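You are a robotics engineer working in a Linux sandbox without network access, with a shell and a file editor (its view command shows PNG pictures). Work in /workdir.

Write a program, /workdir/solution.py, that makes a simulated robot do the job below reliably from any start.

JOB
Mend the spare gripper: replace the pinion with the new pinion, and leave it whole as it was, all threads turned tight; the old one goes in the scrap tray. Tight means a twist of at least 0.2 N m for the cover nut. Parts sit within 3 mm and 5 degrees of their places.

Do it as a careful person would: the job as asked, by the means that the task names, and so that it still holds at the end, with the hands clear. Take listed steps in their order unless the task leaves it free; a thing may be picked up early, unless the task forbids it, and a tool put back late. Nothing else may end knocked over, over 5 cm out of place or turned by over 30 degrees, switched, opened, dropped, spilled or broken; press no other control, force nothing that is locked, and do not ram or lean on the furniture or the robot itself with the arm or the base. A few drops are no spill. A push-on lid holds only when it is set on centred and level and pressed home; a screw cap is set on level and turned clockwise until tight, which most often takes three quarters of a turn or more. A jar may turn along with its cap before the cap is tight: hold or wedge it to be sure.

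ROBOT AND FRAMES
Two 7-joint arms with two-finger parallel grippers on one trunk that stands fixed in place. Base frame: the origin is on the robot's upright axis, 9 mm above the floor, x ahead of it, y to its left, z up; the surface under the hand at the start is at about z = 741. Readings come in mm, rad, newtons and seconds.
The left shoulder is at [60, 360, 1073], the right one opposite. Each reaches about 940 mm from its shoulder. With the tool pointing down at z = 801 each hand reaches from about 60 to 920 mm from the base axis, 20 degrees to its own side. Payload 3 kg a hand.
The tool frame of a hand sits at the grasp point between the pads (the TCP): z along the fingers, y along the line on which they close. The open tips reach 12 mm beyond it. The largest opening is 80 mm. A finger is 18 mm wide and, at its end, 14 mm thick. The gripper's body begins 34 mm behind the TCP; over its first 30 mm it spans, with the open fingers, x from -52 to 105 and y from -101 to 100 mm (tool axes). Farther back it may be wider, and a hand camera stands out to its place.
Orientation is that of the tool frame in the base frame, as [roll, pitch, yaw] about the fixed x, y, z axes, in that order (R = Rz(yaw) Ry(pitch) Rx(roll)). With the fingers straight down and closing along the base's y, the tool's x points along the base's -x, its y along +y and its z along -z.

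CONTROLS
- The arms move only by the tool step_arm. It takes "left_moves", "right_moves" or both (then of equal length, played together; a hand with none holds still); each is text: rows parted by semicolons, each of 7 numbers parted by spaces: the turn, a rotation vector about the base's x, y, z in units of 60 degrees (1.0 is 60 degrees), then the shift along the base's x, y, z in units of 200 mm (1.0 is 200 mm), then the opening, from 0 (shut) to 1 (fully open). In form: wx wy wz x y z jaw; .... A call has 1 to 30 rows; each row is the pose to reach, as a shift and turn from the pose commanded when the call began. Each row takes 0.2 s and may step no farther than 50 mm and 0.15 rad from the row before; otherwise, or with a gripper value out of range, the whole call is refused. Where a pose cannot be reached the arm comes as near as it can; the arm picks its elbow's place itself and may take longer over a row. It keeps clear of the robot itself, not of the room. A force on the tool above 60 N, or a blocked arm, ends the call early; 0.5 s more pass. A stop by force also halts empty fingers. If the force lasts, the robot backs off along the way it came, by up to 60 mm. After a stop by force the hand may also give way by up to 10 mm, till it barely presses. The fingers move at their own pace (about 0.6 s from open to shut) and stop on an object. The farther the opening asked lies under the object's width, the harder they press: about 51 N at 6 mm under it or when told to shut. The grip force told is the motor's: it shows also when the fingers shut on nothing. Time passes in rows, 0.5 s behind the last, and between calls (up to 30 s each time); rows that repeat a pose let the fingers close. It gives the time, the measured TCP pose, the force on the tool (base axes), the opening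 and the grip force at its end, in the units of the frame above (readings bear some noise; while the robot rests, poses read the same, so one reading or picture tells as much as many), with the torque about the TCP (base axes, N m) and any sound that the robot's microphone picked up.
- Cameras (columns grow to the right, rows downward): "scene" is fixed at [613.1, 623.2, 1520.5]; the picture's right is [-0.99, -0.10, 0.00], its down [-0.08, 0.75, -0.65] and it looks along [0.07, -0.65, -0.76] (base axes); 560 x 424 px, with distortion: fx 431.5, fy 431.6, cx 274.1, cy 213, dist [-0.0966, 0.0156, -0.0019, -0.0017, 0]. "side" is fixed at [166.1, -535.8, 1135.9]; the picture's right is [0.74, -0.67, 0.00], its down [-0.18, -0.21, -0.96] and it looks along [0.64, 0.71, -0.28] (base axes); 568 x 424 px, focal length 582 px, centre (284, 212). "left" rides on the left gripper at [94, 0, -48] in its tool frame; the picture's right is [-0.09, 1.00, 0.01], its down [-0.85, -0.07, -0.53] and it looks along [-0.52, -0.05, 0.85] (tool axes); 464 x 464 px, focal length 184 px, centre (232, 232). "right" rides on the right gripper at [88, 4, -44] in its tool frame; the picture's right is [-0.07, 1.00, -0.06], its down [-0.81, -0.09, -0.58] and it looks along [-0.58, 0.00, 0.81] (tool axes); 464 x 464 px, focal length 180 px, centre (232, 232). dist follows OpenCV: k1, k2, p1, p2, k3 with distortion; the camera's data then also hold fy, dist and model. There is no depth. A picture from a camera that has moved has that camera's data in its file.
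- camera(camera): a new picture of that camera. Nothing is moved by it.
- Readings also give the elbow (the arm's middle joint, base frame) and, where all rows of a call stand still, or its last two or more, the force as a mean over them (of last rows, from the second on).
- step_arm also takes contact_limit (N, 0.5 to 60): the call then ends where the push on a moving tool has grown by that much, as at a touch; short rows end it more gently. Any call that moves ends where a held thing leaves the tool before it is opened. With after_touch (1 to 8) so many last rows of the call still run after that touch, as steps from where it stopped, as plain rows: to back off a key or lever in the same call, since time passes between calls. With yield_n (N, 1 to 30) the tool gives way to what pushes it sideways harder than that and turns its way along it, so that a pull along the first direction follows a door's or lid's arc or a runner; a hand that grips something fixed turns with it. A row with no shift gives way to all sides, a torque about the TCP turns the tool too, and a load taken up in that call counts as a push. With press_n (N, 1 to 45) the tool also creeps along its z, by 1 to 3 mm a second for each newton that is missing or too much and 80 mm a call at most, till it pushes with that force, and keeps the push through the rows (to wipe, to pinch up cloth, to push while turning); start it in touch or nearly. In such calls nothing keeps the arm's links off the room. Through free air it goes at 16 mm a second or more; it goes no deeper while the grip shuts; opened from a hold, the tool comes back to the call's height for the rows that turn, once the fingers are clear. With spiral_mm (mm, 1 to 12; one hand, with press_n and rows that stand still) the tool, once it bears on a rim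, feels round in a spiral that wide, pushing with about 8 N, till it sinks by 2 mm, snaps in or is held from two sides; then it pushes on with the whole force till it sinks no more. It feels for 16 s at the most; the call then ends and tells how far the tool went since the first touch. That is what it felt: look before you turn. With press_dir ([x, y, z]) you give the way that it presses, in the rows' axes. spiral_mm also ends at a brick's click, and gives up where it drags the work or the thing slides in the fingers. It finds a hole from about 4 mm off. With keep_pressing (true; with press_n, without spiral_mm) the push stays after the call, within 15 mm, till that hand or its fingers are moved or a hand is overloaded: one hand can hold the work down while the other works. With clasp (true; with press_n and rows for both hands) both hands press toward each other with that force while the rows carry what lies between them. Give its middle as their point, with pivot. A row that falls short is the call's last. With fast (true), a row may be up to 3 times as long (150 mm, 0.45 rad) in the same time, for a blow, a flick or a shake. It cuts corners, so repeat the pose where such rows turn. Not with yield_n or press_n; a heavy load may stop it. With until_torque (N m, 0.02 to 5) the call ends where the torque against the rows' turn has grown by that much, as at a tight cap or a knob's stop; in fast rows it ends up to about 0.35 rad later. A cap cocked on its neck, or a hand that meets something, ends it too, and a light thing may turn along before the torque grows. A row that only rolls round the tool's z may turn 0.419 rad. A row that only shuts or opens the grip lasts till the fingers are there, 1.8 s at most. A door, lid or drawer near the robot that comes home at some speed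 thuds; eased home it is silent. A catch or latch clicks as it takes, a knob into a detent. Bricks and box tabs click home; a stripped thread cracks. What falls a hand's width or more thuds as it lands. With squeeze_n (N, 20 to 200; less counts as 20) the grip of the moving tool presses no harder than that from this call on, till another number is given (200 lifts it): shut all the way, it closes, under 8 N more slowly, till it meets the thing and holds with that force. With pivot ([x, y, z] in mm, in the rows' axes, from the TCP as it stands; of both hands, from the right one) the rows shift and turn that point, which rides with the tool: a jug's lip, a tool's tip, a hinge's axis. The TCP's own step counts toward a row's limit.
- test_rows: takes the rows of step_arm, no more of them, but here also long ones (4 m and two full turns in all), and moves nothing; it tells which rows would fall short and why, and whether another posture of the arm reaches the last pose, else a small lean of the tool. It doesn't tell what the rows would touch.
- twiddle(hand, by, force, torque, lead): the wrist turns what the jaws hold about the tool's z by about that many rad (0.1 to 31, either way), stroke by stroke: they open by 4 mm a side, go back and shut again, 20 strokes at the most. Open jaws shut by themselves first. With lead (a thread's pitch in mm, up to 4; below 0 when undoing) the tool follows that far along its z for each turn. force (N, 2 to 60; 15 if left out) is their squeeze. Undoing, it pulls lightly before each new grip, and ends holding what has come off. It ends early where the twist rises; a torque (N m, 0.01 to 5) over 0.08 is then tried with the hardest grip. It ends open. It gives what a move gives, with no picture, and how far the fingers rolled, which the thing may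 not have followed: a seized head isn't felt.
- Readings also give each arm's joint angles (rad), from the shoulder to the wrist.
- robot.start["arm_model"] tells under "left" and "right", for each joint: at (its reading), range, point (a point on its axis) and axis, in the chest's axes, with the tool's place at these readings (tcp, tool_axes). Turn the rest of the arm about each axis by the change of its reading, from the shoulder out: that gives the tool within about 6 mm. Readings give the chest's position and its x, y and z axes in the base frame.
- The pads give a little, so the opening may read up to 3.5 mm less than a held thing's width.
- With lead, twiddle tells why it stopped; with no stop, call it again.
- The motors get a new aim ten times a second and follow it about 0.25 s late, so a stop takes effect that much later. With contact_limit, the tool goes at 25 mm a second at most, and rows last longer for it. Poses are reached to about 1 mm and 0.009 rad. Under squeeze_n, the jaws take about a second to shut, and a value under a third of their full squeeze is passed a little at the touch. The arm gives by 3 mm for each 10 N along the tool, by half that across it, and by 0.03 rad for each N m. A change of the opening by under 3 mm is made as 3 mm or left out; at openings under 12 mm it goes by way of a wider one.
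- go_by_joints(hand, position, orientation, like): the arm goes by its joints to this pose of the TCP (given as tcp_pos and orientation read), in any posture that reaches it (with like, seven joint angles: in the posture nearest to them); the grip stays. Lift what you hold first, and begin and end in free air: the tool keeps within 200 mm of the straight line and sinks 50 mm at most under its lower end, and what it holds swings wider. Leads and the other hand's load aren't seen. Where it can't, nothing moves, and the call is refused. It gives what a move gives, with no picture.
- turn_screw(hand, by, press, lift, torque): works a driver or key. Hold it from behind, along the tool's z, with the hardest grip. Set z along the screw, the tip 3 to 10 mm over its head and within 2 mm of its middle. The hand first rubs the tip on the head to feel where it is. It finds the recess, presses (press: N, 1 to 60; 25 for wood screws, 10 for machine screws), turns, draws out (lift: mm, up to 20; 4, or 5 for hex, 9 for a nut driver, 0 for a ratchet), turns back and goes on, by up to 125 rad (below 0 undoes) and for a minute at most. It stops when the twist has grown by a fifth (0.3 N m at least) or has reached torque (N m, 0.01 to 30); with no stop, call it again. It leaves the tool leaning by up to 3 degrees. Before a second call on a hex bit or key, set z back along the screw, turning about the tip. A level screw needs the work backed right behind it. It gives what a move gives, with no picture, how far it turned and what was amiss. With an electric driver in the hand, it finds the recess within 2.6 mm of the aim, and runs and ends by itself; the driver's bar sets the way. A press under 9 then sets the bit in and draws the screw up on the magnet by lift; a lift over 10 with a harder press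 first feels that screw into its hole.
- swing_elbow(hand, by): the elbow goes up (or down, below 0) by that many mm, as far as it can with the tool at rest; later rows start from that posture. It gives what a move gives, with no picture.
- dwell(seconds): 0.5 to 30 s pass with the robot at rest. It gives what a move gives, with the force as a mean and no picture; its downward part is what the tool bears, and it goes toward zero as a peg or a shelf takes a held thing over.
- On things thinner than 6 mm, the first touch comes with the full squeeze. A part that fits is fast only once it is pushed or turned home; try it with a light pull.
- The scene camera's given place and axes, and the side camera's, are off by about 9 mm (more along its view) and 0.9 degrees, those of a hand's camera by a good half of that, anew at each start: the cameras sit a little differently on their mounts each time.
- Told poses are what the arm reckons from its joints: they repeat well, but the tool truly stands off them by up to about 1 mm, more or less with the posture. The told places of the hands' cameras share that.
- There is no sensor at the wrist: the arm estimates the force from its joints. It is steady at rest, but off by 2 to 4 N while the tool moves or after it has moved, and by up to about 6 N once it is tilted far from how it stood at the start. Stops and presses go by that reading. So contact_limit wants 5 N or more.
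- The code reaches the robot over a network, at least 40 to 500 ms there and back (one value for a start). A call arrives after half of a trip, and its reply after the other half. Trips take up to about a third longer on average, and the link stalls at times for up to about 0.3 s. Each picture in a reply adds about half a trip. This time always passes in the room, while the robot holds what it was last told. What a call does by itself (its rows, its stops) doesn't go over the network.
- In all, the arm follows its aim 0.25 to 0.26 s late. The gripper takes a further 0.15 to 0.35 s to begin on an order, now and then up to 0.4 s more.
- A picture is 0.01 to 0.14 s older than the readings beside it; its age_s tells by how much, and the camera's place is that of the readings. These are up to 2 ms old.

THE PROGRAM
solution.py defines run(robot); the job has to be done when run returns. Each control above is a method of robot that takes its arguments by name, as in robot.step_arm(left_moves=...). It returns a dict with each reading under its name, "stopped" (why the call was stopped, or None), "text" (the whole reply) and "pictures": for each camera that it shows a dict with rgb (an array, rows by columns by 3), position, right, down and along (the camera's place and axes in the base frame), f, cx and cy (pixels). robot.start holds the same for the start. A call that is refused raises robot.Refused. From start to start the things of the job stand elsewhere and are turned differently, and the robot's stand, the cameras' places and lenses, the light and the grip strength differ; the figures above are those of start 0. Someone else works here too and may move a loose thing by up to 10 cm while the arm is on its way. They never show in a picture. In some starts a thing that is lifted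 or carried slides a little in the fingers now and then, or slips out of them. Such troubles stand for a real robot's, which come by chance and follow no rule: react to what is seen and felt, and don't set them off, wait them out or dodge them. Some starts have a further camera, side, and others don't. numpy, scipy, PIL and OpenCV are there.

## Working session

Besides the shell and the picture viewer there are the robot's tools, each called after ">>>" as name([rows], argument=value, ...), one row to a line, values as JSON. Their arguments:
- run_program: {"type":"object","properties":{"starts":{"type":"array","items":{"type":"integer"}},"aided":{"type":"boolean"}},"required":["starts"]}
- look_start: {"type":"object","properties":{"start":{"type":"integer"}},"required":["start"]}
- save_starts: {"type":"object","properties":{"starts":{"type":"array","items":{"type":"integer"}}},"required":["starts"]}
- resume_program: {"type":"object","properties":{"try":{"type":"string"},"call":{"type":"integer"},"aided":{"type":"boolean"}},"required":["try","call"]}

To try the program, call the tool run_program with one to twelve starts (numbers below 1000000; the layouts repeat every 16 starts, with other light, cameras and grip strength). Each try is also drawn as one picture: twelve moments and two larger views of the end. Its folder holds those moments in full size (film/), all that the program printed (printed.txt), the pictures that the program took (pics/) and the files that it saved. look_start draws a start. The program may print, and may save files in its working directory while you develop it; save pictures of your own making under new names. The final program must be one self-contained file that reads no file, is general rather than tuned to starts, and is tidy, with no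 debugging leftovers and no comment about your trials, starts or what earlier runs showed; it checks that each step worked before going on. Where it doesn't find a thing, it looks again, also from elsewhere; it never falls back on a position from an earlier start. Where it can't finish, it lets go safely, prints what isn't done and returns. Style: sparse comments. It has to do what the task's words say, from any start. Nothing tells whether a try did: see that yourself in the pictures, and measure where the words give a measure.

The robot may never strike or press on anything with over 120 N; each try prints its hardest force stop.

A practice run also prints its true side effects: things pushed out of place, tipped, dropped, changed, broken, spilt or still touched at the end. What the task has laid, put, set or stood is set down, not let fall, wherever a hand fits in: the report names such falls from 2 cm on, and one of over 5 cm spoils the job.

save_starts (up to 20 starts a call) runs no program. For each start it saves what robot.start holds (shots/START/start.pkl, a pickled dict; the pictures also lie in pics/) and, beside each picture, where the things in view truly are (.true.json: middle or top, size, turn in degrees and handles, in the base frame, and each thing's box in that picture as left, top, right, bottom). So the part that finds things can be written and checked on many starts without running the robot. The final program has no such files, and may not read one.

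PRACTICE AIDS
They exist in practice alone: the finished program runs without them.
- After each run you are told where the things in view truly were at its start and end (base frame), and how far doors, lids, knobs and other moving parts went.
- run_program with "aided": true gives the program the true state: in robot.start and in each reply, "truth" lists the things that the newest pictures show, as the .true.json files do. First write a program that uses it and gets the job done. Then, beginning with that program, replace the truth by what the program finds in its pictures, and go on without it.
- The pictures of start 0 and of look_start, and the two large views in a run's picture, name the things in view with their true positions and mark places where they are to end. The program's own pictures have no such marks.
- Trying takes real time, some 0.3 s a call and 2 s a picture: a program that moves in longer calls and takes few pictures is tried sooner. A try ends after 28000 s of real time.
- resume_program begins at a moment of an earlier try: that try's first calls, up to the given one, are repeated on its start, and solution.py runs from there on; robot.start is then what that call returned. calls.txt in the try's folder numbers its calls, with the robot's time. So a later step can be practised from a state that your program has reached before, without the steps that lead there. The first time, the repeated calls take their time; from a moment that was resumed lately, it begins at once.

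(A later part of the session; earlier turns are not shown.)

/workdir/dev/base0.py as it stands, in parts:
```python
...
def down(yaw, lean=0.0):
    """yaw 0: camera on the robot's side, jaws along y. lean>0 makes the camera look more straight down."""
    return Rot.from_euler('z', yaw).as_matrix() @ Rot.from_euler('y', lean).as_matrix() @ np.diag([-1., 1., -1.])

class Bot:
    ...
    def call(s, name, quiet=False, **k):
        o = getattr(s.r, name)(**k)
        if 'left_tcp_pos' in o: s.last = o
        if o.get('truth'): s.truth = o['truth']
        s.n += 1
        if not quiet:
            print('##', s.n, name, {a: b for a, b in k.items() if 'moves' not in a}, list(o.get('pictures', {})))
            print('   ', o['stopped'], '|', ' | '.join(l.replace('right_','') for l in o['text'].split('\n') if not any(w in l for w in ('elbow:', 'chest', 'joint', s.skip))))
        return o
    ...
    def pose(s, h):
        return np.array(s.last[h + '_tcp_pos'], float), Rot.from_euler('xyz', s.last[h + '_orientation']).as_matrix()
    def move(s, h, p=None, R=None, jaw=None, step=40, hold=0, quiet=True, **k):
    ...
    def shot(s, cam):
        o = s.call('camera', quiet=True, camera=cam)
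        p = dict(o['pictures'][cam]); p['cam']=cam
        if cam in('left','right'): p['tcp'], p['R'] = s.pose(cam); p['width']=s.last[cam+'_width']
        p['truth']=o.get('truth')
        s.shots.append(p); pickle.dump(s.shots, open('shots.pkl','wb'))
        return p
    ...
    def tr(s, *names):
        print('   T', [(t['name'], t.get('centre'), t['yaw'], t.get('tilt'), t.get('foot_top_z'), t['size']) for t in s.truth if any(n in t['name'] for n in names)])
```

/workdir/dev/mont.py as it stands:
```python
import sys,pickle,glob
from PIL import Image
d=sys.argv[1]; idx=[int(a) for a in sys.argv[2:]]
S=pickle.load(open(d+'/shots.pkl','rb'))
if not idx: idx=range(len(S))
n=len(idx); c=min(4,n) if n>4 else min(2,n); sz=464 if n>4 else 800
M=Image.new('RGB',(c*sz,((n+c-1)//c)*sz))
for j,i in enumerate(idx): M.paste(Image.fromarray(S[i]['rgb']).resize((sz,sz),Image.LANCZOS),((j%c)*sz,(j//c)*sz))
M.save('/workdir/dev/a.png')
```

>>> resume_program(try="runs/005_start0", call=38, aided=true)

```text
start 0: the program ran to its end; ended at 351 s after 35 calls; force stops 0; side effects: none; picture: runs/006_start0/film.png
truly, at the start (base frame, mm): new pinion middle [771.0, -201.0, 753.0], turned 56.0 degrees; gear cover middle [704.0, 82.0, 814.0], turned -97.0 degrees; cover nut middle [710.0, 135.0, 818.0], turned 62.0 degrees; cover nut middle [697.0, 29.0, 817.0], turned -97.0 degrees; scrap tray inside top [765.0, 286.0, 745.0], turned -100.0 degrees; scrap tray middle [765.0, 286.0, 755.0], turned -100.0 degrees; gripper leaflet middle [955.0, 64.0, 869.0], turned -98.0 degrees
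truly, at the end (base frame, mm): new pinion middle [771.0, -201.0, 753.0], turned 56.0 degrees; gear cover middle [479.0, 331.0, 753.0], turned -97.0 degrees; cover nut middle [561.0, 201.0, 750.0], turned 75.0 degrees; cover nut middle [561.0, -60.0, 750.0], turned -146.0 degrees; pinion middle [704.0, 82.0, 801.0], turned -97.0 degrees; scrap tray inside top [765.0, 286.0, 745.0], turned -100.0 degrees; scrap tray middle [765.0, 286.0, 755.0], turned -100.0 degrees; gripper leaflet middle [955.0, 64.0, 869.0], turned -98.0 degrees
40.0, 58.0, 23.0]), ('cover nut', [561.0, 201.0, 750.0], 75.0, 0, [741.0, 759.0], [29.0, 29.0, 17.0]), ('cover nut', [561.0, -60.0, 750.0], -146.0, 0, [741.0, 759.0], [29.0, 29.0, 17.0]), ('pinion', [704.0, 82.0, 801.0], -97.0, 0, [789.0, 812.0], [36.0, 36.0, 24.0])]
## 21 step_arm {} []
    None | t: 335.8 | left_tcp_pos: [703.6, 82.0, 884.3] | left_orientation: [-3.14, 0.0, 3.018] | left_force: [-0.1, 0.3, -2.0] | left_torque: [0.09, 0.1, -0.28] | left_width: 32.5 | left_finger_force: 51.5
   T [('new pinion', [771.0, -201.0, 753.0], 56.0, 0, [741.0, 765.0], [36.0, 36.0, 24.0]), ('gear cover', [703.0, 83.0, 876.0], -97.0, 0, [864.0, 888.0], [140.0, 58.0, 23.0]), ('cover nut', [561.0, 201.0, 750.0], 75.0, 0, [741.0, 759.0], [29.0, 29.0, 17.0]), ('cover nut', [561.0, -60.0, 750.0], -146.0, 0, [741.0, 759.0], [29.0, 29.0, 17.0]), ('pinion', [704.0, 82.0, 801.0], -97.0, 0, [789.0, 812.0], [36.0, 36.0, 24.0])]
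## 25 step_arm {'contact_limit': 6} []
    stopped in row 9 (left hand): the force on the tool changed by as much as was asked; the commanded pose now lies on the row's line, as far along as the tool got | t: 342.1 | left_tcp_pos: [480.0, 330.0, 761.4] | left_orientation: [3.141, 0.0, 3.018] | left_force: [-0.5, 0.1, 0.3] | left_torque: [0.1, 0.17, -0.15] | left_width: 32.5 | left_finger_force: 50.7 | stopped in row 9 (left hand): the force on the tool changed by as much as was asked; the commanded pose now lies on the row's line, as far along as the tool got
   T [('new pinion', [771.0, -201.0, 753.0], 56.0, 0, [741.0, 765.0], [36.0, 36.0, 24.0]), ('gear cover', [479.0, 331.0, 753.0], -97.0, 0, [741.0, 764.0], [140.0, 58.0, 23.0]), ('cover nut', [561.0, 201.0, 750.0], 75.0, 0, [741.0, 759.0], [29.0, 29.0, 17.0]), ('cover nut', [561.0, -60.0, 750.0], -146.0, 0, [741.0, 759.0], [29.0, 29.0, 17.0])]
   T [('new pinion', [771.0, -201.0, 753.0], 56.0, 0, [741.0, 765.0], [36.0, 36.0, 24.0]), ('gear cover', [479.0, 331.0, 753.0], -97.0, 0, [741.0, 764.0], [140.0, 58.0, 23.0]), ('cover nut', [561.0, 201.0, 750.0], 75.0, 0, [741.0, 759.0], [29.0, 29.0, 17.0]), ('cover nut', [561.0, -60.0, 750.0], -146.0, 0, [741.0, 759.0], [29.0, 29.0, 17.0]), ('pinion', [704.0, 82.0, 801.0], -97.0, 0, [789.0, 812.0], [36.0, 36.0, 24.0]), ('scrap tray inside', None, -100.0, None, None, [108.0, 84.0]), ('gripper leaflet', [955.0, 64.0, 869.0], -98.0, 0, [741.0, 997.0], [405.0, 186.0, 256.0]), ('scrap tray', [765.0, 286.0, 755.0], -100.0, 0, [741.0, 769.0], [120.0, 95.0, 28.0])]
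```

```bash
cd /workdir; grep -A1 twiddle runs/006_start0/printed.txt | sed 's/left_//g' | cut -c1-400; python3 dev/mont.py runs/006_start0
```

```text
## 4 twiddle {'hand': 'left', 'by': -31, 'force': 20, 'lead': -1.5, 'torque': 1.0} []
    None | t: 253.3 | tcp_pos: [709.5, 133.7, 828.1] | orientation: [-3.14, -0.002, -1.321] | force: [0.1, 0.1, -0.5] | mean force: [0.05, 0.13, -0.53] | torque: [0.2, 0.14, -0.28] | width: 43.4 | finger_force: 0.1 | fingers rolled: -14.486 | strokes: 6
--
## 5 twiddle {'hand': 'left', 'by': -31, 'force': 20, 'lead': -1.5, 'torque': 1.0} []
    it has come off its thread and is still held | t: 314.8 | tcp_pos: [709.3, 134.3, 836.2] | orientation: [3.138, 0.005, -1.318] | force: [-0.1, 0.5, -1.8] | torque: [0.08, 0.09, -0.23] | width: 27.4 | finger_force: 19.0 | fingers rolled: -12.566 | strokes: 5 | stopped: it has come off its thread and is still held
```

View /workdir/dev/a.png

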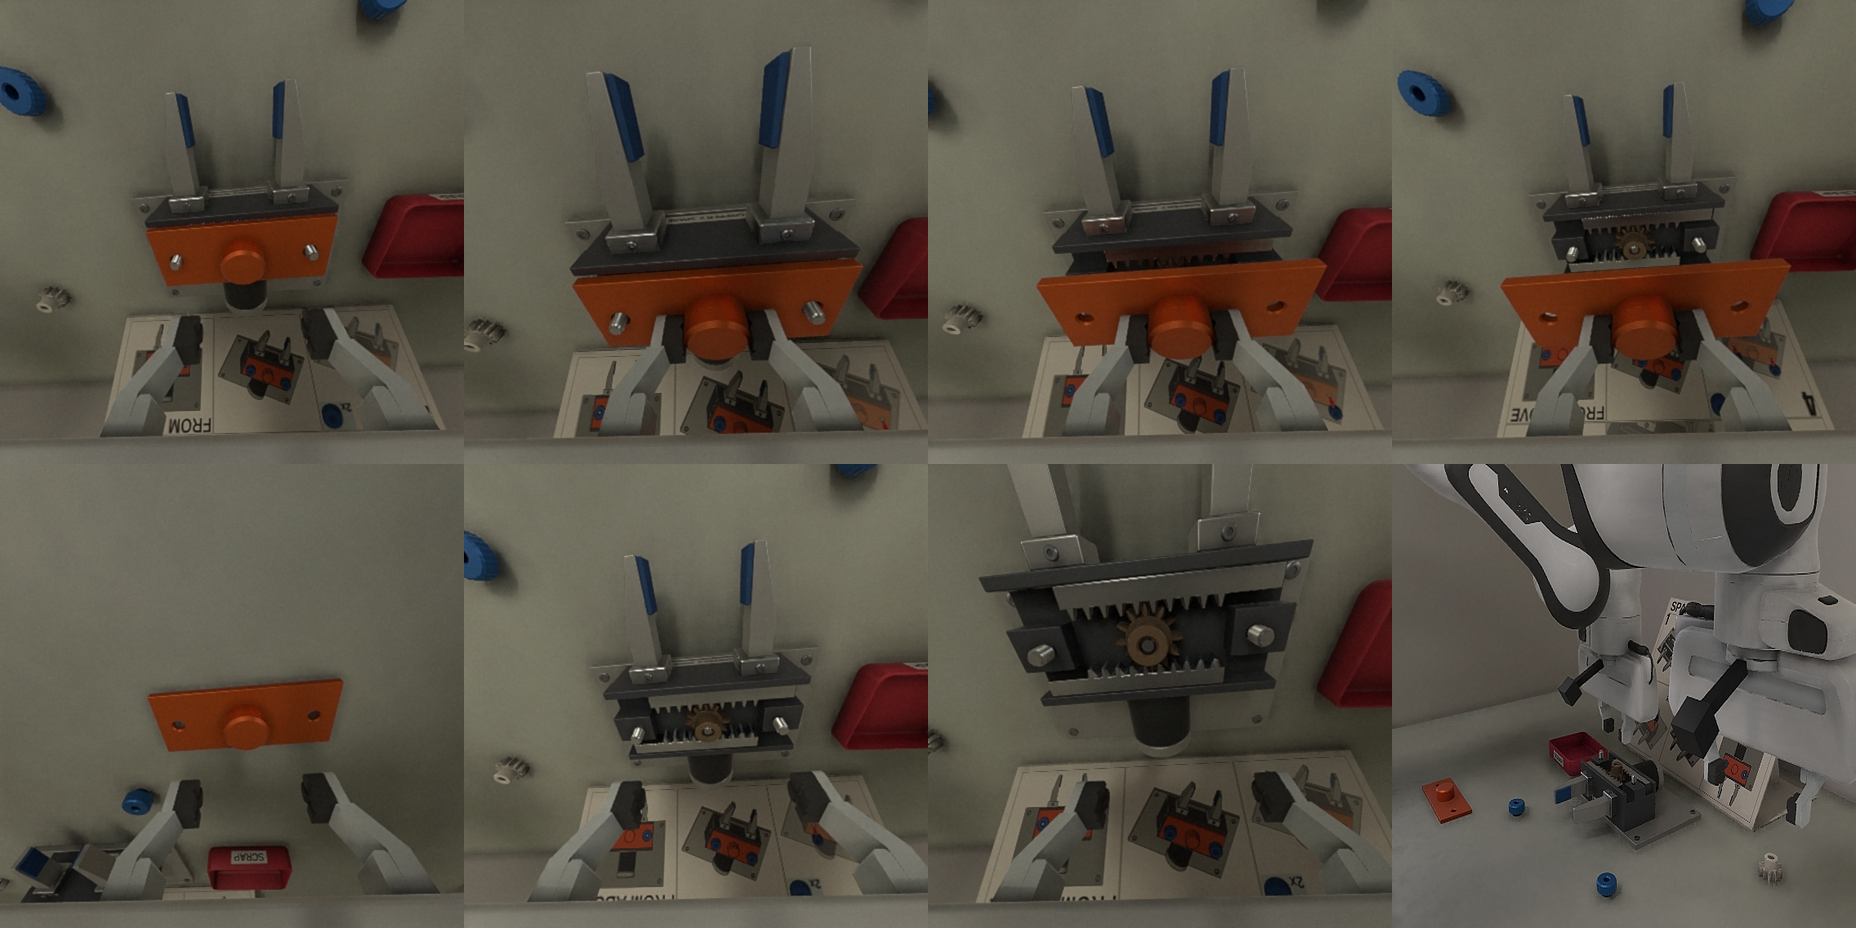

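```bash
cd /workdir; cat > dev/vis.py <<'E'
import numpy as np, cv2, pickle, math
from PIL import Image
def project(p, X):
    d=np.asarray(X,float)-p['position']
    z=d@p['along']; x=d@p['right']/z; y=d@p['down']/z
    if 'dist' in p:
        k1,k2,p1,p2,k3=p['dist']; r=x*x+y*y; g=1+k1*r+k2*r*r+k3*r**3
        x,y=x*g+2*p1*x*y+p2*(r+2*x*x), y*g+p1*(r+2*y*y)+2*p2*x*y
    return np.stack([p['cx']+p['f']*x, p['cy']+p.get('fy',p['f'])*y],-1)
def ortho(p,c,yaw,hw,hh,res):
    u,v=np.meshgrid(np.arange(-hw,hw,res),np.arange(-hh,hh,res))
    ex=np.array([math.cos(yaw),math.sin(yaw),0]); ey=np.array([-ex[1],ex[0],0])
    X=np.array(c,float)-u[...,None]*ey-v[...,None]*ex
    q=(project(p,X)-0.5).astype(np.float32)
    return cv2.remap(p['rgb'],q[...,0],q[...,1],cv2.INTER_CUBIC)
def grid(im,res,step=10):
    im=im.copy(); h,w=im.shape[:2]
    for i in range(-20,21):
        for j in range(-20,21):
            x=int(w/2+i*step/res); y=int(h/2+j*step/res)
            cv2.circle(im,(x,y),1 if (i or j) else 3,(0,255,0),-1)
    return im
def gain(im,g=1.8): return np.clip(im*float(g),0,255).astype(np.uint8)
def save(im,n='a'): Image.fromarray(im).save(f'/workdir/dev/{n}.png')
def load(r): return pickle.load(open(f'/workdir/runs/{r}/shots.pkl','rb'))
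E
cd dev; python3 -c "
from vis import *
S=load('006_start0'); S0=load('003_start0')
a=grid(gain(ortho(S[6],[704,82,801],math.radians(-7),80,40,.1)),.1)
z=lambda im,x,y,w:cv2.resize(gain(im[y-w:y+w,x-w:x+w],1.6),(400,400),interpolation=cv2.INTER_CUBIC)
b=np.hstack([z(S0[2]['rgb'],226,264,40),z(S0[3]['rgb'],226,247,40),z(S[5]['rgb'],243,260,40),z(S0[7]['rgb'],228,305,40)])
save(np.vstack([a,b]))
"
```

```text
(no output)
```

View /workdir/dev/a.png

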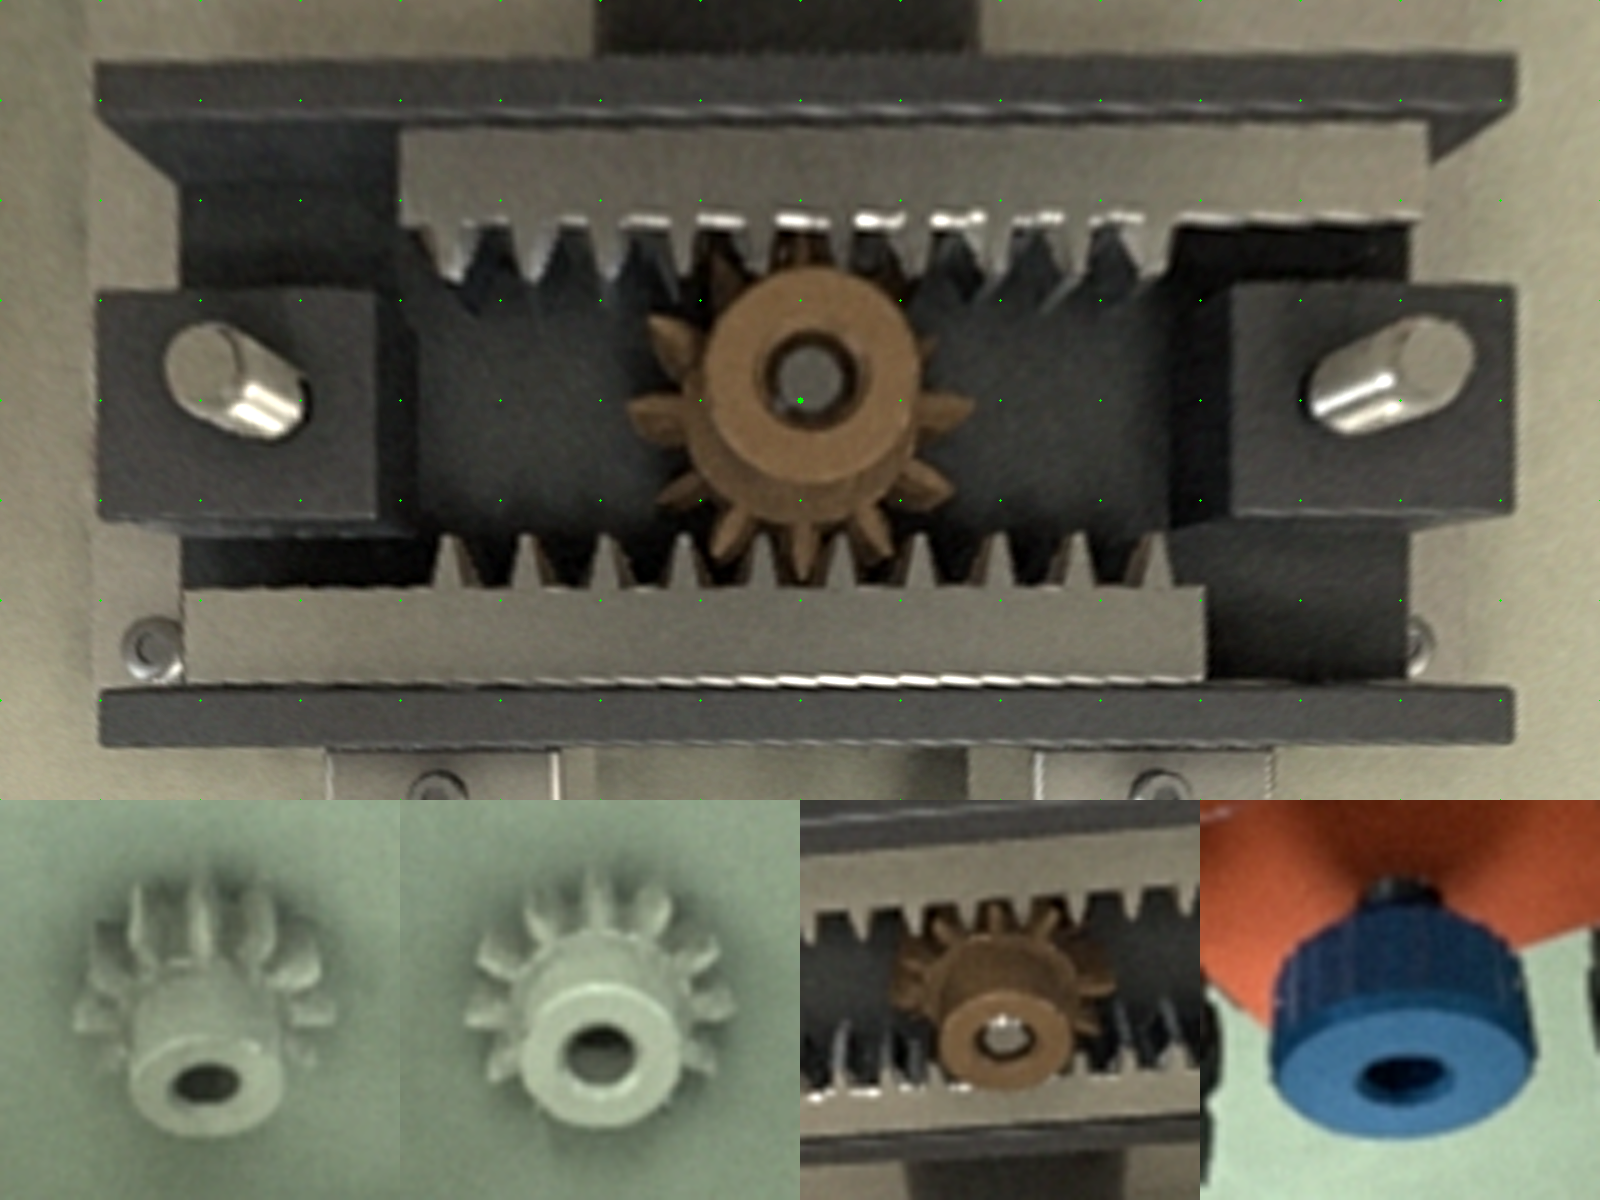

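```bash
cd /workdir; sed -i "s/l.replace('right_','')/l.replace('right_','').replace('left_','')[:90]/; s/print('   ', o\['stopped'\], '|'/print('   ', '|'/; s/t.get('foot_top_z'), t\['size'\])/t.get('foot_top_z'))/" dev/base0.py; tail -1 runs/006_start0/calls.txt; cat dev/base0.py > solution.py; cat >> solution.py <<'E'
def run(robot):
    b = Bot(robot); b.jaw=40
    yaw=math.radians(-7); c=np.array([703.6,82,801])
    h='left'; b.skip='right_'
    b.move(h,c+[0,0,30],down(yaw),jaw=26)
    b.move(h,c+[0,0,5],step=2,contact_limit=6,quiet=False); b.shot(h)
    p,R=b.pose(h)
    b.move(h,p+[0,0,1.5]); b.move(h,jaw=0,quiet=False); b.shot(h)
    b.move(h,c+[0,0,45],step=4,contact_limit=45,quiet=False); b.shot(h); b.tr('pinion')
    b.move(h,c+[70,0,55]); b.shot(h)
    b.move(h,[765,286,860]); b.move(h,[765,286,790])
    b.move(h,[765,286,760],step=2,contact_limit=6,quiet=False); b.move(h,jaw=40); b.move(h,[765,286,830]); b.shot(h); b.tr('pinion')
    b.move(h,[500,400,950])
    h='right'; b.skip='left_'
    n=np.array([771,-201,753.])
    y=math.radians(56-60)
    b.move(h,n+[0,0,60],down(y),jaw=26); b.move(h,n+[0,0,30]); b.shot(h)
    b.move(h,n+[0,0,5],step=2,contact_limit=6,quiet=False); b.shot(h)
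    p,R=b.pose(h)
    b.move(h,p+[0,0,1.5]); b.move(h,jaw=0,quiet=False); b.shot(h)
    b.move(h,n+[0,0,110]); b.shot(h)
    b.move(h,c+[0,0,60],down(yaw)); b.move(h,c+[0,0,40],down(yaw),quiet=False); b.shot(h); b.tr('pinion')
    b.move(h,c+[0,0,8],step=2,contact_limit=8,quiet=False); b.shot(h); b.tr('pinion')
E
```

```text
73 351.1 s camera
```

>>> resume_program(try="runs/006_start0", call=73, aided=true)

```text
start 0: the program ran to its end; ended at 391 s after 32 calls; force stops 0; side effects: gr pinion is still touched; picture: runs/007_start0/film.png
truly, at the start (base frame, mm): new pinion middle [771.0, -201.0, 753.0], turned 56.0 degrees; gear cover middle [704.0, 82.0, 814.0], turned -97.0 degrees; cover nut middle [710.0, 135.0, 818.0], turned 62.0 degrees; cover nut middle [697.0, 29.0, 817.0], turned -97.0 degrees; scrap tray inside top [765.0, 286.0, 745.0], turned -100.0 degrees; scrap tray middle [765.0, 286.0, 755.0], turned -100.0 degrees; gripper leaflet middle [955.0, 64.0, 869.0], turned -98.0 degrees
truly, at the end (base frame, mm): new pinion middle [703.0, 82.0, 820.0], turned 53.0 degrees; gear cover middle [480.0, 331.0, 753.0], turned -97.0 degrees; cover nut middle [560.0, 201.0, 750.0], turned 75.0 degrees; cover nut middle [561.0, -60.0, 750.0], turned -146.0 degrees; pinion middle [764.0, 287.0, 757.0], turned -97.0 degrees; scrap tray inside top [765.0, 286.0, 745.0], turned -100.0 degrees; scrap tray middle [765.0, 286.0, 755.0], turned -100.0 degrees; gripper leaflet middle [955.0, 64.0, 869.0], turned -98.0 degrees
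ce: [0.1, -0.1, 0.7] | torque: [0.12, 0.07, -0.34] | width: 26.0 | finger_force: 0.1 | stopped in row 12 (left hand): the force on the tool changed by as much as was asked; the 
## 5 step_arm {} []
    | t: 358.9 | tcp_pos: [704.0, 80.8, 814.1] | orientation: [-3.14, 0.0, 3.025] | force: [0.1, -2.7, -0.5] | mean force: [0.32, -1.78, -0.4] | torque: [0.07, 0.22, -0.29] | width: 18.5 | finger_force: 51.5
## 7 step_arm {'contact_limit': 45} []
    | t: 361.3 | tcp_pos: [703.4, 83.6, 846.0] | orientation: [-3.142, 0.0, 3.025] | force: [0.7, 0.7, -1.7] | torque: [-0.13, 0.15, -0.29] | width: 18.5 | finger_force: 51.3
   T [('new pinion', [771.0, -201.0, 753.0], 56.0, 0, [741.0, 765.0]), ('pinion', [703.0, 85.0, 833.0], -97.0, 0, [821.0, 845.0])]
## 13 step_arm {'contact_limit': 6} []
    | t: 369.4 | tcp_pos: [765.1, 285.9, 770.5] | orientation: [-3.14, -0.005, 3.022] | force: [1.4, 1.7, 1.0] | torque: [-0.06, 0.21, -0.21] | width: 18.5 | finger_force: 51.5 | stopped in row 12 (left hand): the force on the tool changed by as much as was asked; the 
   T [('new pinion', [771.0, -201.0, 753.0], 56.0, 0, [741.0, 765.0]), ('pinion', [764.0, 287.0, 757.0], -97.0, 0, [745.0, 769.0])]
## 21 step_arm {'contact_limit': 6} []
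    | t: 381.2 | tcp_pos: [772.0, -201.0, 765.6] | orientation: [-3.142, -0.001, 3.07] | force: [-1.2, 0.7, 0.1] | torque: [-0.1, -0.2, 0.1] | width: 26.3 | finger_force: 0.0 | stopped in row 12 (right hand): the force on the tool changed by as much as was asked; the
## 24 step_arm {} []
    | t: 383.5 | tcp_pos: [772.0, -201.1, 766.8] | orientation: [-3.142, -0.001, 3.07] | force: [-1.4, 0.8, -0.5] | mean force: [-1.26, 0.76, -0.41] | torque: [-0.13, -0.22, 0.04] | width: 18.5 | finger_force: 51.1
## 29 step_arm {} []
    | t: 388.3 | tcp_pos: [703.8, 82.6, 840.8] | orientation: [3.142, 0.002, 3.014] | force: [-0.3, 1.0, -0.6] | torque: [-0.02, -0.13, 0.14] | width: 18.5 | finger_force: 51.1
   T [('new pinion', [702.0, 83.0, 827.0], 53.0, 0, [815.0, 839.0]), ('pinion', [764.0, 287.0, 757.0], -97.0, 0, [745.0, 769.0])]
## 31 step_arm {'contact_limit': 8} []
    | t: 390.7 | tcp_pos: [704.9, 81.7, 833.6] | orientation: [3.14, 0.002, 3.014] | force: [-1.1, 1.6, 0.2] | torque: [-0.26, -0.07, 0.21] | width: 18.5 | finger_force: 51.3 | stopped in row 8 (right hand): the force on the tool changed by as much as was asked; the 
   T [('new pinion', [703.0, 82.0, 820.0], 53.0, 0, [808.0, 832.0]), ('pinion', [764.0, 287.0, 757.0], -97.0, 0, [745.0, 769.0])]
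```

```bash
cd /workdir; tail -1 runs/007_start0/calls.txt; python3 dev/mont.py runs/007_start0 1 2 3 4 5 7 9 10; cat dev/base0.py > solution.py; cat >> solution.py <<'E'
def run(robot):
    b = Bot(robot); b.jaw=0
    yaw=math.radians(-7); c=np.array([703.6,82,801])
    h='right'; b.skip='left_'
    o=b.move(h,hold=5,press_n=10,spiral_mm=3,quiet=False); print(o['text'][-400:]); b.shot(h); b.tr('pinion')
    b.move(h,hold=15,press_n=10,quiet=False); b.shot(h); b.tr('pinion')
E
```

```text
105 390.8 s camera
```

View /workdir/dev/a.png

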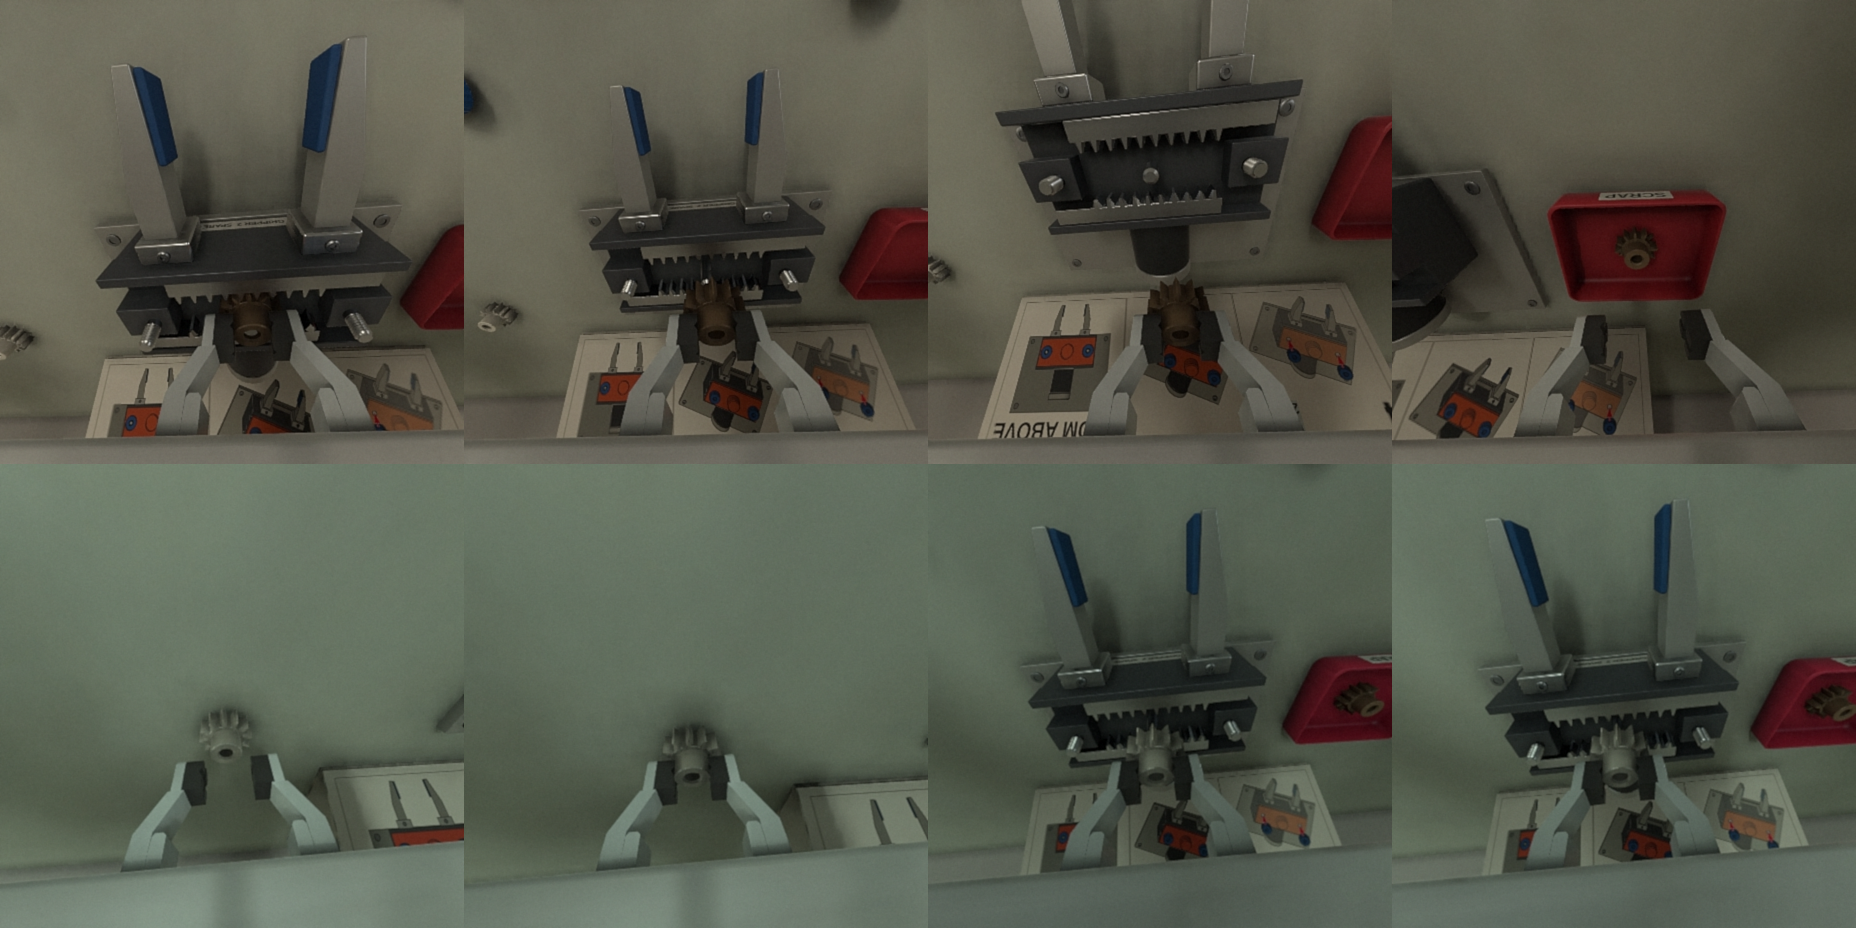

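>>> resume_program(try="runs/007_start0", call=105, aided=true)

```text
start 0: the program ran to its end; ended at 399 s after 4 calls; force stops 0; side effects: gr pinion is still touched; picture: runs/008_start0/film.png
truly, at the start (base frame, mm): new pinion middle [771.0, -201.0, 753.0], turned 56.0 degrees; gear cover middle [704.0, 82.0, 814.0], turned -97.0 degrees; cover nut middle [710.0, 135.0, 818.0], turned 62.0 degrees; cover nut middle [697.0, 29.0, 817.0], turned -97.0 degrees; scrap tray inside top [765.0, 286.0, 745.0], turned -100.0 degrees; scrap tray middle [765.0, 286.0, 755.0], turned -100.0 degrees; gripper leaflet middle [955.0, 64.0, 869.0], turned -98.0 degrees
truly, at the end (base frame, mm): new pinion middle [704.0, 82.0, 801.0], turned 53.0 degrees; gear cover middle [480.0, 331.0, 753.0], turned -97.0 degrees; cover nut middle [560.0, 201.0, 750.0], turned 75.0 degrees; cover nut middle [561.0, -60.0, 750.0], turned -146.0 degrees; pinion middle [764.0, 287.0, 757.0], turned -97.0 degrees; scrap tray inside top [765.0, 286.0, 745.0], turned -100.0 degrees; scrap tray middle [765.0, 286.0, 755.0], turned -100.0 degrees; gripper leaflet middle [955.0, 64.0, 869.0], turned -98.0 degrees
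## 1 step_arm {'press_n': 10, 'spiral_mm': 3} []
    | t: 394.6 | tcp_pos: [705.1, 81.5, 814.1] | orientation: [-3.138, -0.002, 3.016] | force: [-2.0, 0.0, 0.1] | mean force: [-0.92, -0.75, 4.92] | torque: [-0.09, -0.19, 0.06] | width: 18.5 | finger_force: 51.2 | the right tool went since the first touch: [0.3, -0.4, -19.5] | stopped in row 6 (right hand): it sank and bears again, or is held from two sides; the com
08]
right_elbow: [335.0, -195.9, 1137.1]
right joints allow a turn about the tool's z of: [1.396, -4.538]
the right tool went since the first touch: [0.3, -0.4, -19.5]
chest position: [-0.0, 0.1, 1072.9]
chest axes: [[1.0, 0.0, -0.0001], [0.0, 1.0, 0.0], [0.0001, 0.0, 1.0]]
stopped in row 6 (right hand): it sank and bears again, or is held from two sides; the commanded pose is now the measured one
   T [('new pinion', [704.0, 82.0, 801.0], 53.0, 0, [789.0, 812.0]), ('pinion', [764.0, 287.0, 757.0], -97.0, 0, [745.0, 769.0])]
## 3 step_arm {'press_n': 10} []
    | t: 398.6 | tcp_pos: [705.3, 81.5, 814.1] | orientation: [-3.14, -0.002, 3.016] | force: [-4.2, -1.3, 6.9] | mean force: [-6.17, -3.3, 9.47] | torque: [-0.15, -0.14, 0.08] | width: 18.5 | finger_force: 50.6
   T [('new pinion', [704.0, 82.0, 801.0], 53.0, 0, [789.0, 812.0]), ('pinion', [764.0, 287.0, 757.0], -97.0, 0, [745.0, 769.0])]
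```

```bash
cd /workdir; tail -1 runs/008_start0/calls.txt; cat dev/base0.py > solution.py; cat >> solution.py <<'E'
def run(robot):
    b = Bot(robot); b.jaw=0
    yaw=math.radians(-7); c=np.array([703.6,82,814])
    h='right'; b.skip='left_'
    b.move(h,jaw=28); b.move(h,c+[0,0,60]); b.shot(h); b.move(h,[560,-300,900])
    h='left'; b.skip='right_'
    b.move(h,[480,330,800],down(yaw),jaw=55); b.move(h,[480,330,761]); b.move(h,jaw=0); b.move(h,[480,330,880])
    b.move(h,c+[0,0,60]); b.move(h,c+[0,0,35],quiet=False); b.shot(h); b.tr('gear')
    b.move(h,c+[0,0,5],step=2,contact_limit=6,quiet=False); b.tr('gear')
    if b.pose(h)[0][2]>826: b.move(h,hold=5,press_n=10,spiral_mm=3,quiet=False); b.tr('gear')
    b.move(h,jaw=50); b.move(h,c+[0,0,60]); b.shot(h); b.tr('gear')
    b.move(h,[560,200,880],down(0),jaw=45); b.move(h,[560,200,780]); b.move(h,[560,200,758]); b.move(h,jaw=0,quiet=False); b.move(h,[560,200,880])
    n=np.array([709.8,134.5,818.])
    b.move(h,n+[0,0,60],down(yaw)); b.move(h,n+[0,0,25]); b.shot(h); b.tr('nut')
    b.move(h,n+[0,0,8],step=2,contact_limit=6,quiet=False); b.shot(h); b.tr('nut')
    for i in range(4):
        o=b.call('twiddle', hand=h, by=31, force=20, lead=1.5, torque=0.3); b.shot(h); b.tr('nut')
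        if o['stopped']: break
E
```

```text
109 398.7 s camera
```

>>> resume_program(try="runs/008_start0", call=109, aided=true)

```text
start 0: the program ran to its end; ended at 548 s after 29 calls; force stops 0; side effects: the hand isn't clear of gr cover; picture: runs/009_start0/film.png
truly, at the start (base frame, mm): new pinion middle [771.0, -201.0, 753.0], turned 56.0 degrees; gear cover middle [704.0, 82.0, 814.0], turned -97.0 degrees; cover nut middle [710.0, 135.0, 818.0], turned 62.0 degrees; cover nut middle [697.0, 29.0, 817.0], turned -97.0 degrees; scrap tray inside top [765.0, 286.0, 745.0], turned -100.0 degrees; scrap tray middle [765.0, 286.0, 755.0], turned -100.0 degrees; gripper leaflet middle [955.0, 64.0, 869.0], turned -98.0 degrees
truly, at the end (base frame, mm): new pinion middle [704.0, 82.0, 801.0], turned 53.0 degrees; gear cover middle [704.0, 81.0, 814.0], turned -97.0 degrees; cover nut middle [710.0, 135.0, 817.0], turned -95.0 degrees; cover nut middle [561.0, -60.0, 750.0], turned -146.0 degrees; pinion middle [764.0, 287.0, 757.0], turned -97.0 degrees; scrap tray inside top [765.0, 286.0, 745.0], turned -100.0 degrees; scrap tray middle [765.0, 286.0, 755.0], turned -100.0 degrees; gripper leaflet middle [955.0, 64.0, 869.0], turned -98.0 degrees
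tep_arm {} []
    | t: 413.9 | tcp_pos: [703.8, 82.0, 849.0] | orientation: [3.141, 0.0, 3.016] | force: [0.3, 1.1, -1.4] | torque: [-0.2, 0.18, -0.37] | width: 32.5 | finger_force: 51.4
   T [('gear cover', [705.0, 83.0, 841.0], -97.0, 0, [829.0, 852.0])]
## 12 step_arm {'contact_limit': 6} []
    | t: 417.9 | tcp_pos: [703.2, 81.3, 824.4] | orientation: [3.141, -0.002, 3.016] | force: [-0.6, 0.5, -0.4] | torque: [-0.2, 0.21, -0.22] | width: 32.5 | finger_force: 51.0 | stopped in row 16 (left hand): the force on the tool changed by as much as was asked; the 
   T [('gear cover', [704.0, 82.0, 816.0], -97.0, 0, [805.0, 827.0])]
   T [('gear cover', [704.0, 82.0, 814.0], -96.0, 0, [803.0, 825.0])]
## 19 step_arm {} []
    | t: 426.1 | tcp_pos: [559.0, 200.7, 758.4] | orientation: [3.14, -0.002, -3.138] | force: [0.7, 0.3, 0.4] | mean force: [0.71, 0.25, 0.3] | torque: [0.12, 0.09, -0.13] | width: 27.2 | finger_force: 50.7
   T [('cover nut', [710.0, 135.0, 835.0], 67.0, 0, [826.0, 844.0]), ('cover nut', [561.0, -60.0, 750.0], -146.0, 0, [741.0, 759.0])]
## 24 step_arm {'contact_limit': 6} []
    | t: 433.2 | tcp_pos: [709.0, 133.8, 831.1] | orientation: [-3.135, 0.0, 3.018] | force: [0.3, 0.7, 0.4] | torque: [0.12, 0.14, -0.18] | width: 27.2 | finger_force: 51.1 | stopped in row 8 (left hand): the force on the tool changed by as much as was asked; the c
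   T [('cover nut', [710.0, 135.0, 823.0], 67.0, 0, [814.0, 832.0]), ('cover nut', [561.0, -60.0, 750.0], -146.0, 0, [741.0, 759.0])]
## 26 twiddle {'hand': 'left', 'by': 31, 'force': 20, 'lead': 1.5, 'torque': 0.3} []
    | t: 499.9 | tcp_pos: [709.5, 133.8, 829.9] | orientation: [-3.14, 0.005, -1.002] | force: [0.4, 1.1, 0.1] | mean force: [0.37, 1.1, 0.01] | torque: [0.03, 0.14, -0.2] | width: 42.3 | finger_force: 0.1 | fingers rolled: 19.722 | strokes: 7
   T [('cover nut', [710.0, 135.0, 819.0], 18.0, 0, [810.0, 828.0]), ('cover nut', [561.0, -60.0, 750.0], -146.0, 0, [741.0, 759.0])]
## 28 twiddle {'hand': 'left', 'by': 31, 'force': 20, 'lead': 1.5, 'torque': 0.3} []
    | t: 548.1 | tcp_pos: [709.2, 132.8, 829.2] | orientation: [3.14, -0.012, 1.208] | force: [0.4, 0.2, 0.3] | mean force: [0.32, 0.3, 0.32] | torque: [-0.13, -0.02, -0.29] | width: 42.6 | finger_force: 0.1 | fingers rolled: 8.133 | strokes: 5 | stopped: the twist at the wrist rose to the torque asked for
   T [('cover nut', [710.0, 135.0, 817.0], -95.0, 0, [809.0, 826.0]), ('cover nut', [561.0, -60.0, 750.0], -146.0, 0, [741.0, 759.0])]
```

```bash
cd /workdir; tail -1 runs/009_start0/calls.txt; cat dev/base0.py > solution.py; cat >> solution.py <<'E'
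def run(robot):
    b = Bot(robot); b.jaw=0
    h='left'; b.skip='right_'
    for tq in [0.3,0.4,0.5,0.7,1.0,1.5,2.5]:
        o=b.call('twiddle', hand=h, by=1.5, force=20, lead=1.5, torque=tq); b.shot(h); b.tr('nut')
E
```

```text
138 548.2 s camera
```

>>> resume_program(try="runs/009_start0", call=138, aided=true)

```text
start 0: the program ran to its end; ended at 451 s after 14 calls; force stops 0; side effects: none; picture: runs/010_start0/film.png
truly, at the start (base frame, mm): new pinion middle [771.0, -201.0, 753.0], turned 56.0 degrees; gear cover middle [704.0, 82.0, 814.0], turned -97.0 degrees; cover nut middle [710.0, 135.0, 818.0], turned 62.0 degrees; cover nut middle [697.0, 29.0, 817.0], turned -97.0 degrees; scrap tray inside top [765.0, 286.0, 745.0], turned -100.0 degrees; scrap tray middle [765.0, 286.0, 755.0], turned -100.0 degrees; gripper leaflet middle [955.0, 64.0, 869.0], turned -98.0 degrees
truly, at the end (base frame, mm): new pinion middle [704.0, 82.0, 801.0], turned 53.0 degrees; gear cover middle [525.0, 279.0, 753.0], turned -92.0 degrees; cover nut middle [567.0, 197.0, 750.0], turned 78.0 degrees; cover nut middle [561.0, -60.0, 750.0], turned -146.0 degrees; pinion middle [764.0, 287.0, 757.0], turned -97.0 degrees; scrap tray inside top [765.0, 286.0, 745.0], turned -100.0 degrees; scrap tray middle [765.0, 286.0, 755.0], turned -100.0 degrees; gripper leaflet middle [955.0, 64.0, 869.0], turned -98.0 degrees
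e': 20, 'lead': 1.5, 'torque': 0.5} []
    | t: 441.8 | tcp_pos: [575.2, 283.1, 823.4] | orientation: [3.14, 0.0, 3.02] | force: [-0.4, -0.1, 0.5] | mean force: [-0.42, -0.11, 0.47] | torque: [0.15, -0.03, -0.28] | width: 0.0 | finger_force: 39.5 | fingers rolled: 0.0 | strokes: 0 | stopped: the jaws are shut, and hold nothing
   T [('cover nut', [567.0, 197.0, 750.0], 78.0, 0, [741.0, 759.0]), ('cover nut', [561.0, -60.0, 750.0], -146.0, 0, [741.0, 759.0])]
## 7 twiddle {'hand': 'left', 'by': 1.5, 'force': 20, 'lead': 1.5, 'torque': 0.7} []
    | t: 444.2 | tcp_pos: [575.2, 283.1, 823.4] | orientation: [3.14, 0.0, 3.02] | force: [-0.4, -0.1, 0.5] | mean force: [-0.42, -0.11, 0.47] | torque: [0.15, -0.03, -0.28] | width: 0.0 | finger_force: 39.6 | fingers rolled: 0.0 | strokes: 0 | stopped: the jaws are shut, and hold nothing
   T [('cover nut', [567.0, 197.0, 750.0], 78.0, 0, [741.0, 759.0]), ('cover nut', [561.0, -60.0, 750.0], -146.0, 0, [741.0, 759.0])]
## 9 twiddle {'hand': 'left', 'by': 1.5, 'force': 20, 'lead': 1.5, 'torque': 1.0} []
    | t: 446.5 | tcp_pos: [575.2, 283.1, 823.4] | orientation: [3.14, 0.0, 3.02] | force: [-0.4, 0.0, 0.4] | mean force: [-0.39, -0.09, 0.46] | torque: [0.14, -0.03, -0.27] | width: 0.0 | finger_force: 39.0 | fingers rolled: 0.0 | strokes: 0 | stopped: the jaws are shut, and hold nothing
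   T [('cover nut', [567.0, 197.0, 750.0], 78.0, 0, [741.0, 759.0]), ('cover nut', [561.0, -60.0, 750.0], -146.0, 0, [741.0, 759.0])]
## 11 twiddle {'hand': 'left', 'by': 1.5, 'force': 20, 'lead': 1.5, 'torque': 1.5} []
    | t: 448.8 | tcp_pos: [575.2, 283.1, 823.4] | orientation: [3.14, 0.0, 3.02] | force: [-0.4, -0.2, 0.5] | mean force: [-0.37, -0.11, 0.45] | torque: [0.15, -0.02, -0.27] | width: 0.0 | finger_force: 39.2 | fingers rolled: 0.0 | strokes: 0 | stopped: the jaws are shut, and hold nothing
   T [('cover nut', [567.0, 197.0, 750.0], 78.0, 0, [741.0, 759.0]), ('cover nut', [561.0, -60.0, 750.0], -146.0, 0, [741.0, 759.0])]
## 13 twiddle {'hand': 'left', 'by': 1.5, 'force': 20, 'lead': 1.5, 'torque': 2.5} []
    | t: 451.2 | tcp_pos: [575.2, 283.1, 823.4] | orientation: [3.14, 0.0, 3.02] | force: [-0.4, -0.1, 0.5] | mean force: [-0.39, -0.11, 0.45] | torque: [0.15, -0.03, -0.28] | width: 0.0 | finger_force: 39.2 | fingers rolled: 0.0 | strokes: 0 | stopped: the jaws are shut, and hold nothing
   T [('cover nut', [567.0, 197.0, 750.0], 78.0, 0, [741.0, 759.0]), ('cover nut', [561.0, -60.0, 750.0], -146.0, 0, [741.0, 759.0])]
```

View /workdir/runs/010_start0/film.png

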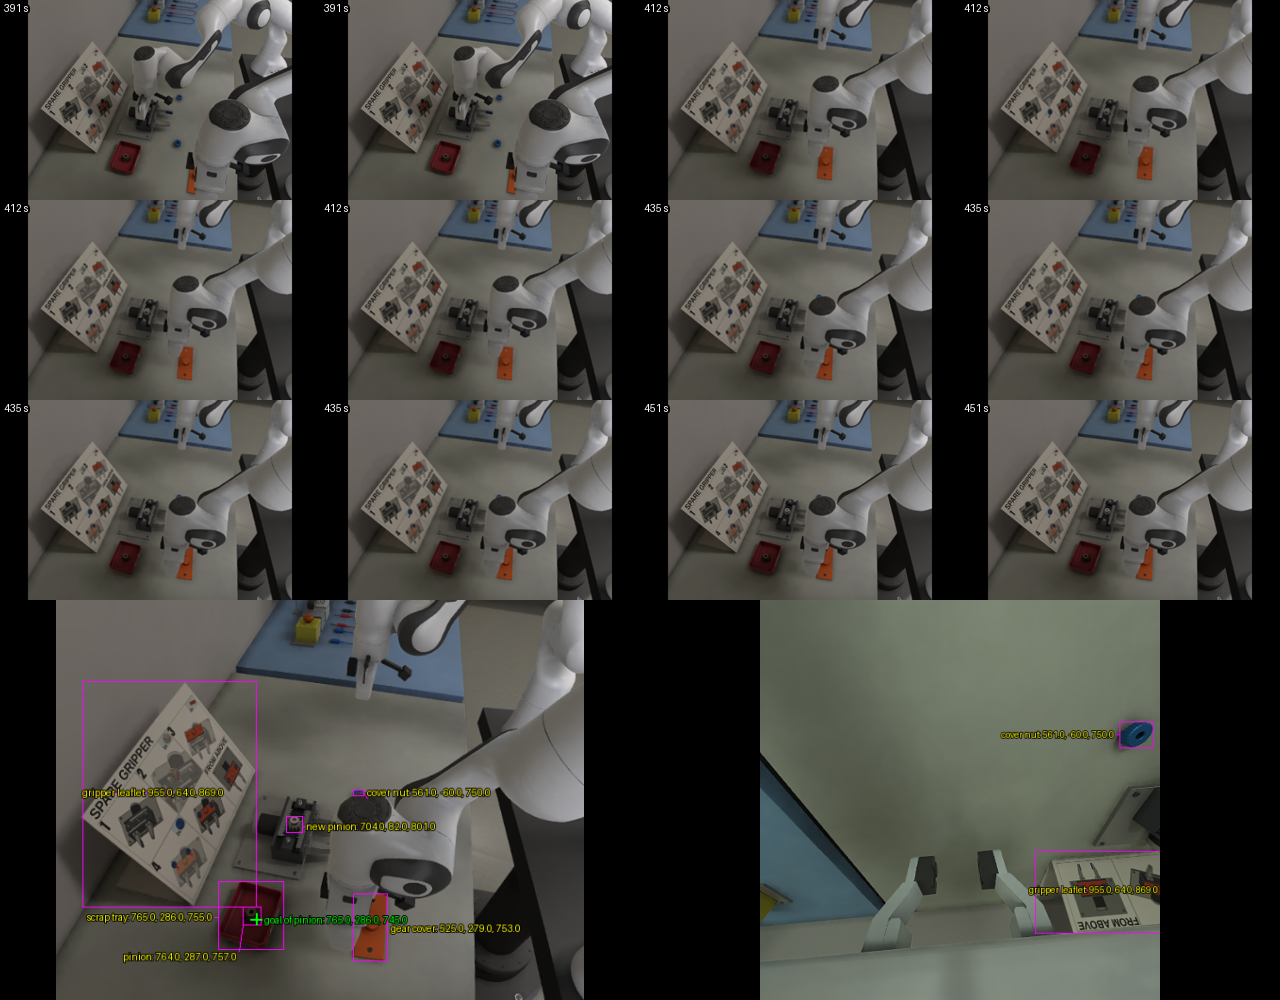

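```bash
cd /workdir; paste runs/009_start0/calls.txt runs/010_start0/calls.txt | awk '$2!=$6' | cut -c1-200| head -20; ls runs/010_start0/film
```

```text
118 412.9 s step_arm	118 411.1 s step_arm
119 413.9 s step_arm	119 412.0 s step_arm
120 414.1 s camera	120 412.1 s camera
121 417.9 s step_arm	121 416.0 s step_arm
122 419.0 s step_arm	122 417.2 s step_arm
123 420.1 s step_arm	123 418.2 s step_arm
124 420.3 s camera	124 418.4 s camera
125 422.2 s step_arm	125 420.1 s step_arm
126 423.6 s step_arm	126 421.3 s step_arm
127 424.4 s step_arm	127 422.1 s step_arm
128 426.1 s step_arm	128 423.5 s step_arm
129 428.3 s step_arm	129 424.9 s step_arm
130 429.9 s step_arm	130 426.6 s step_arm
131 430.7 s step_arm	131 427.4 s step_arm
132 430.9 s camera	132 427.5 s camera
133 433.2 s step_arm	133 430.2 s step_arm
134 433.3 s camera	134 430.3 s camera
135 499.9 s twiddle	135 432.5 s twiddle
136 500.1 s camera	136 432.7 s camera
137 548.1 s twiddle	137 434.9 s twiddle
00_391s.png
01_391s.png
02_412s.png
03_412s.png
04_412s.png
05_412s.png
06_435s.png
07_435s.png
08_435s.png
09_435s.png
10_451s.png
11_451s.png
```

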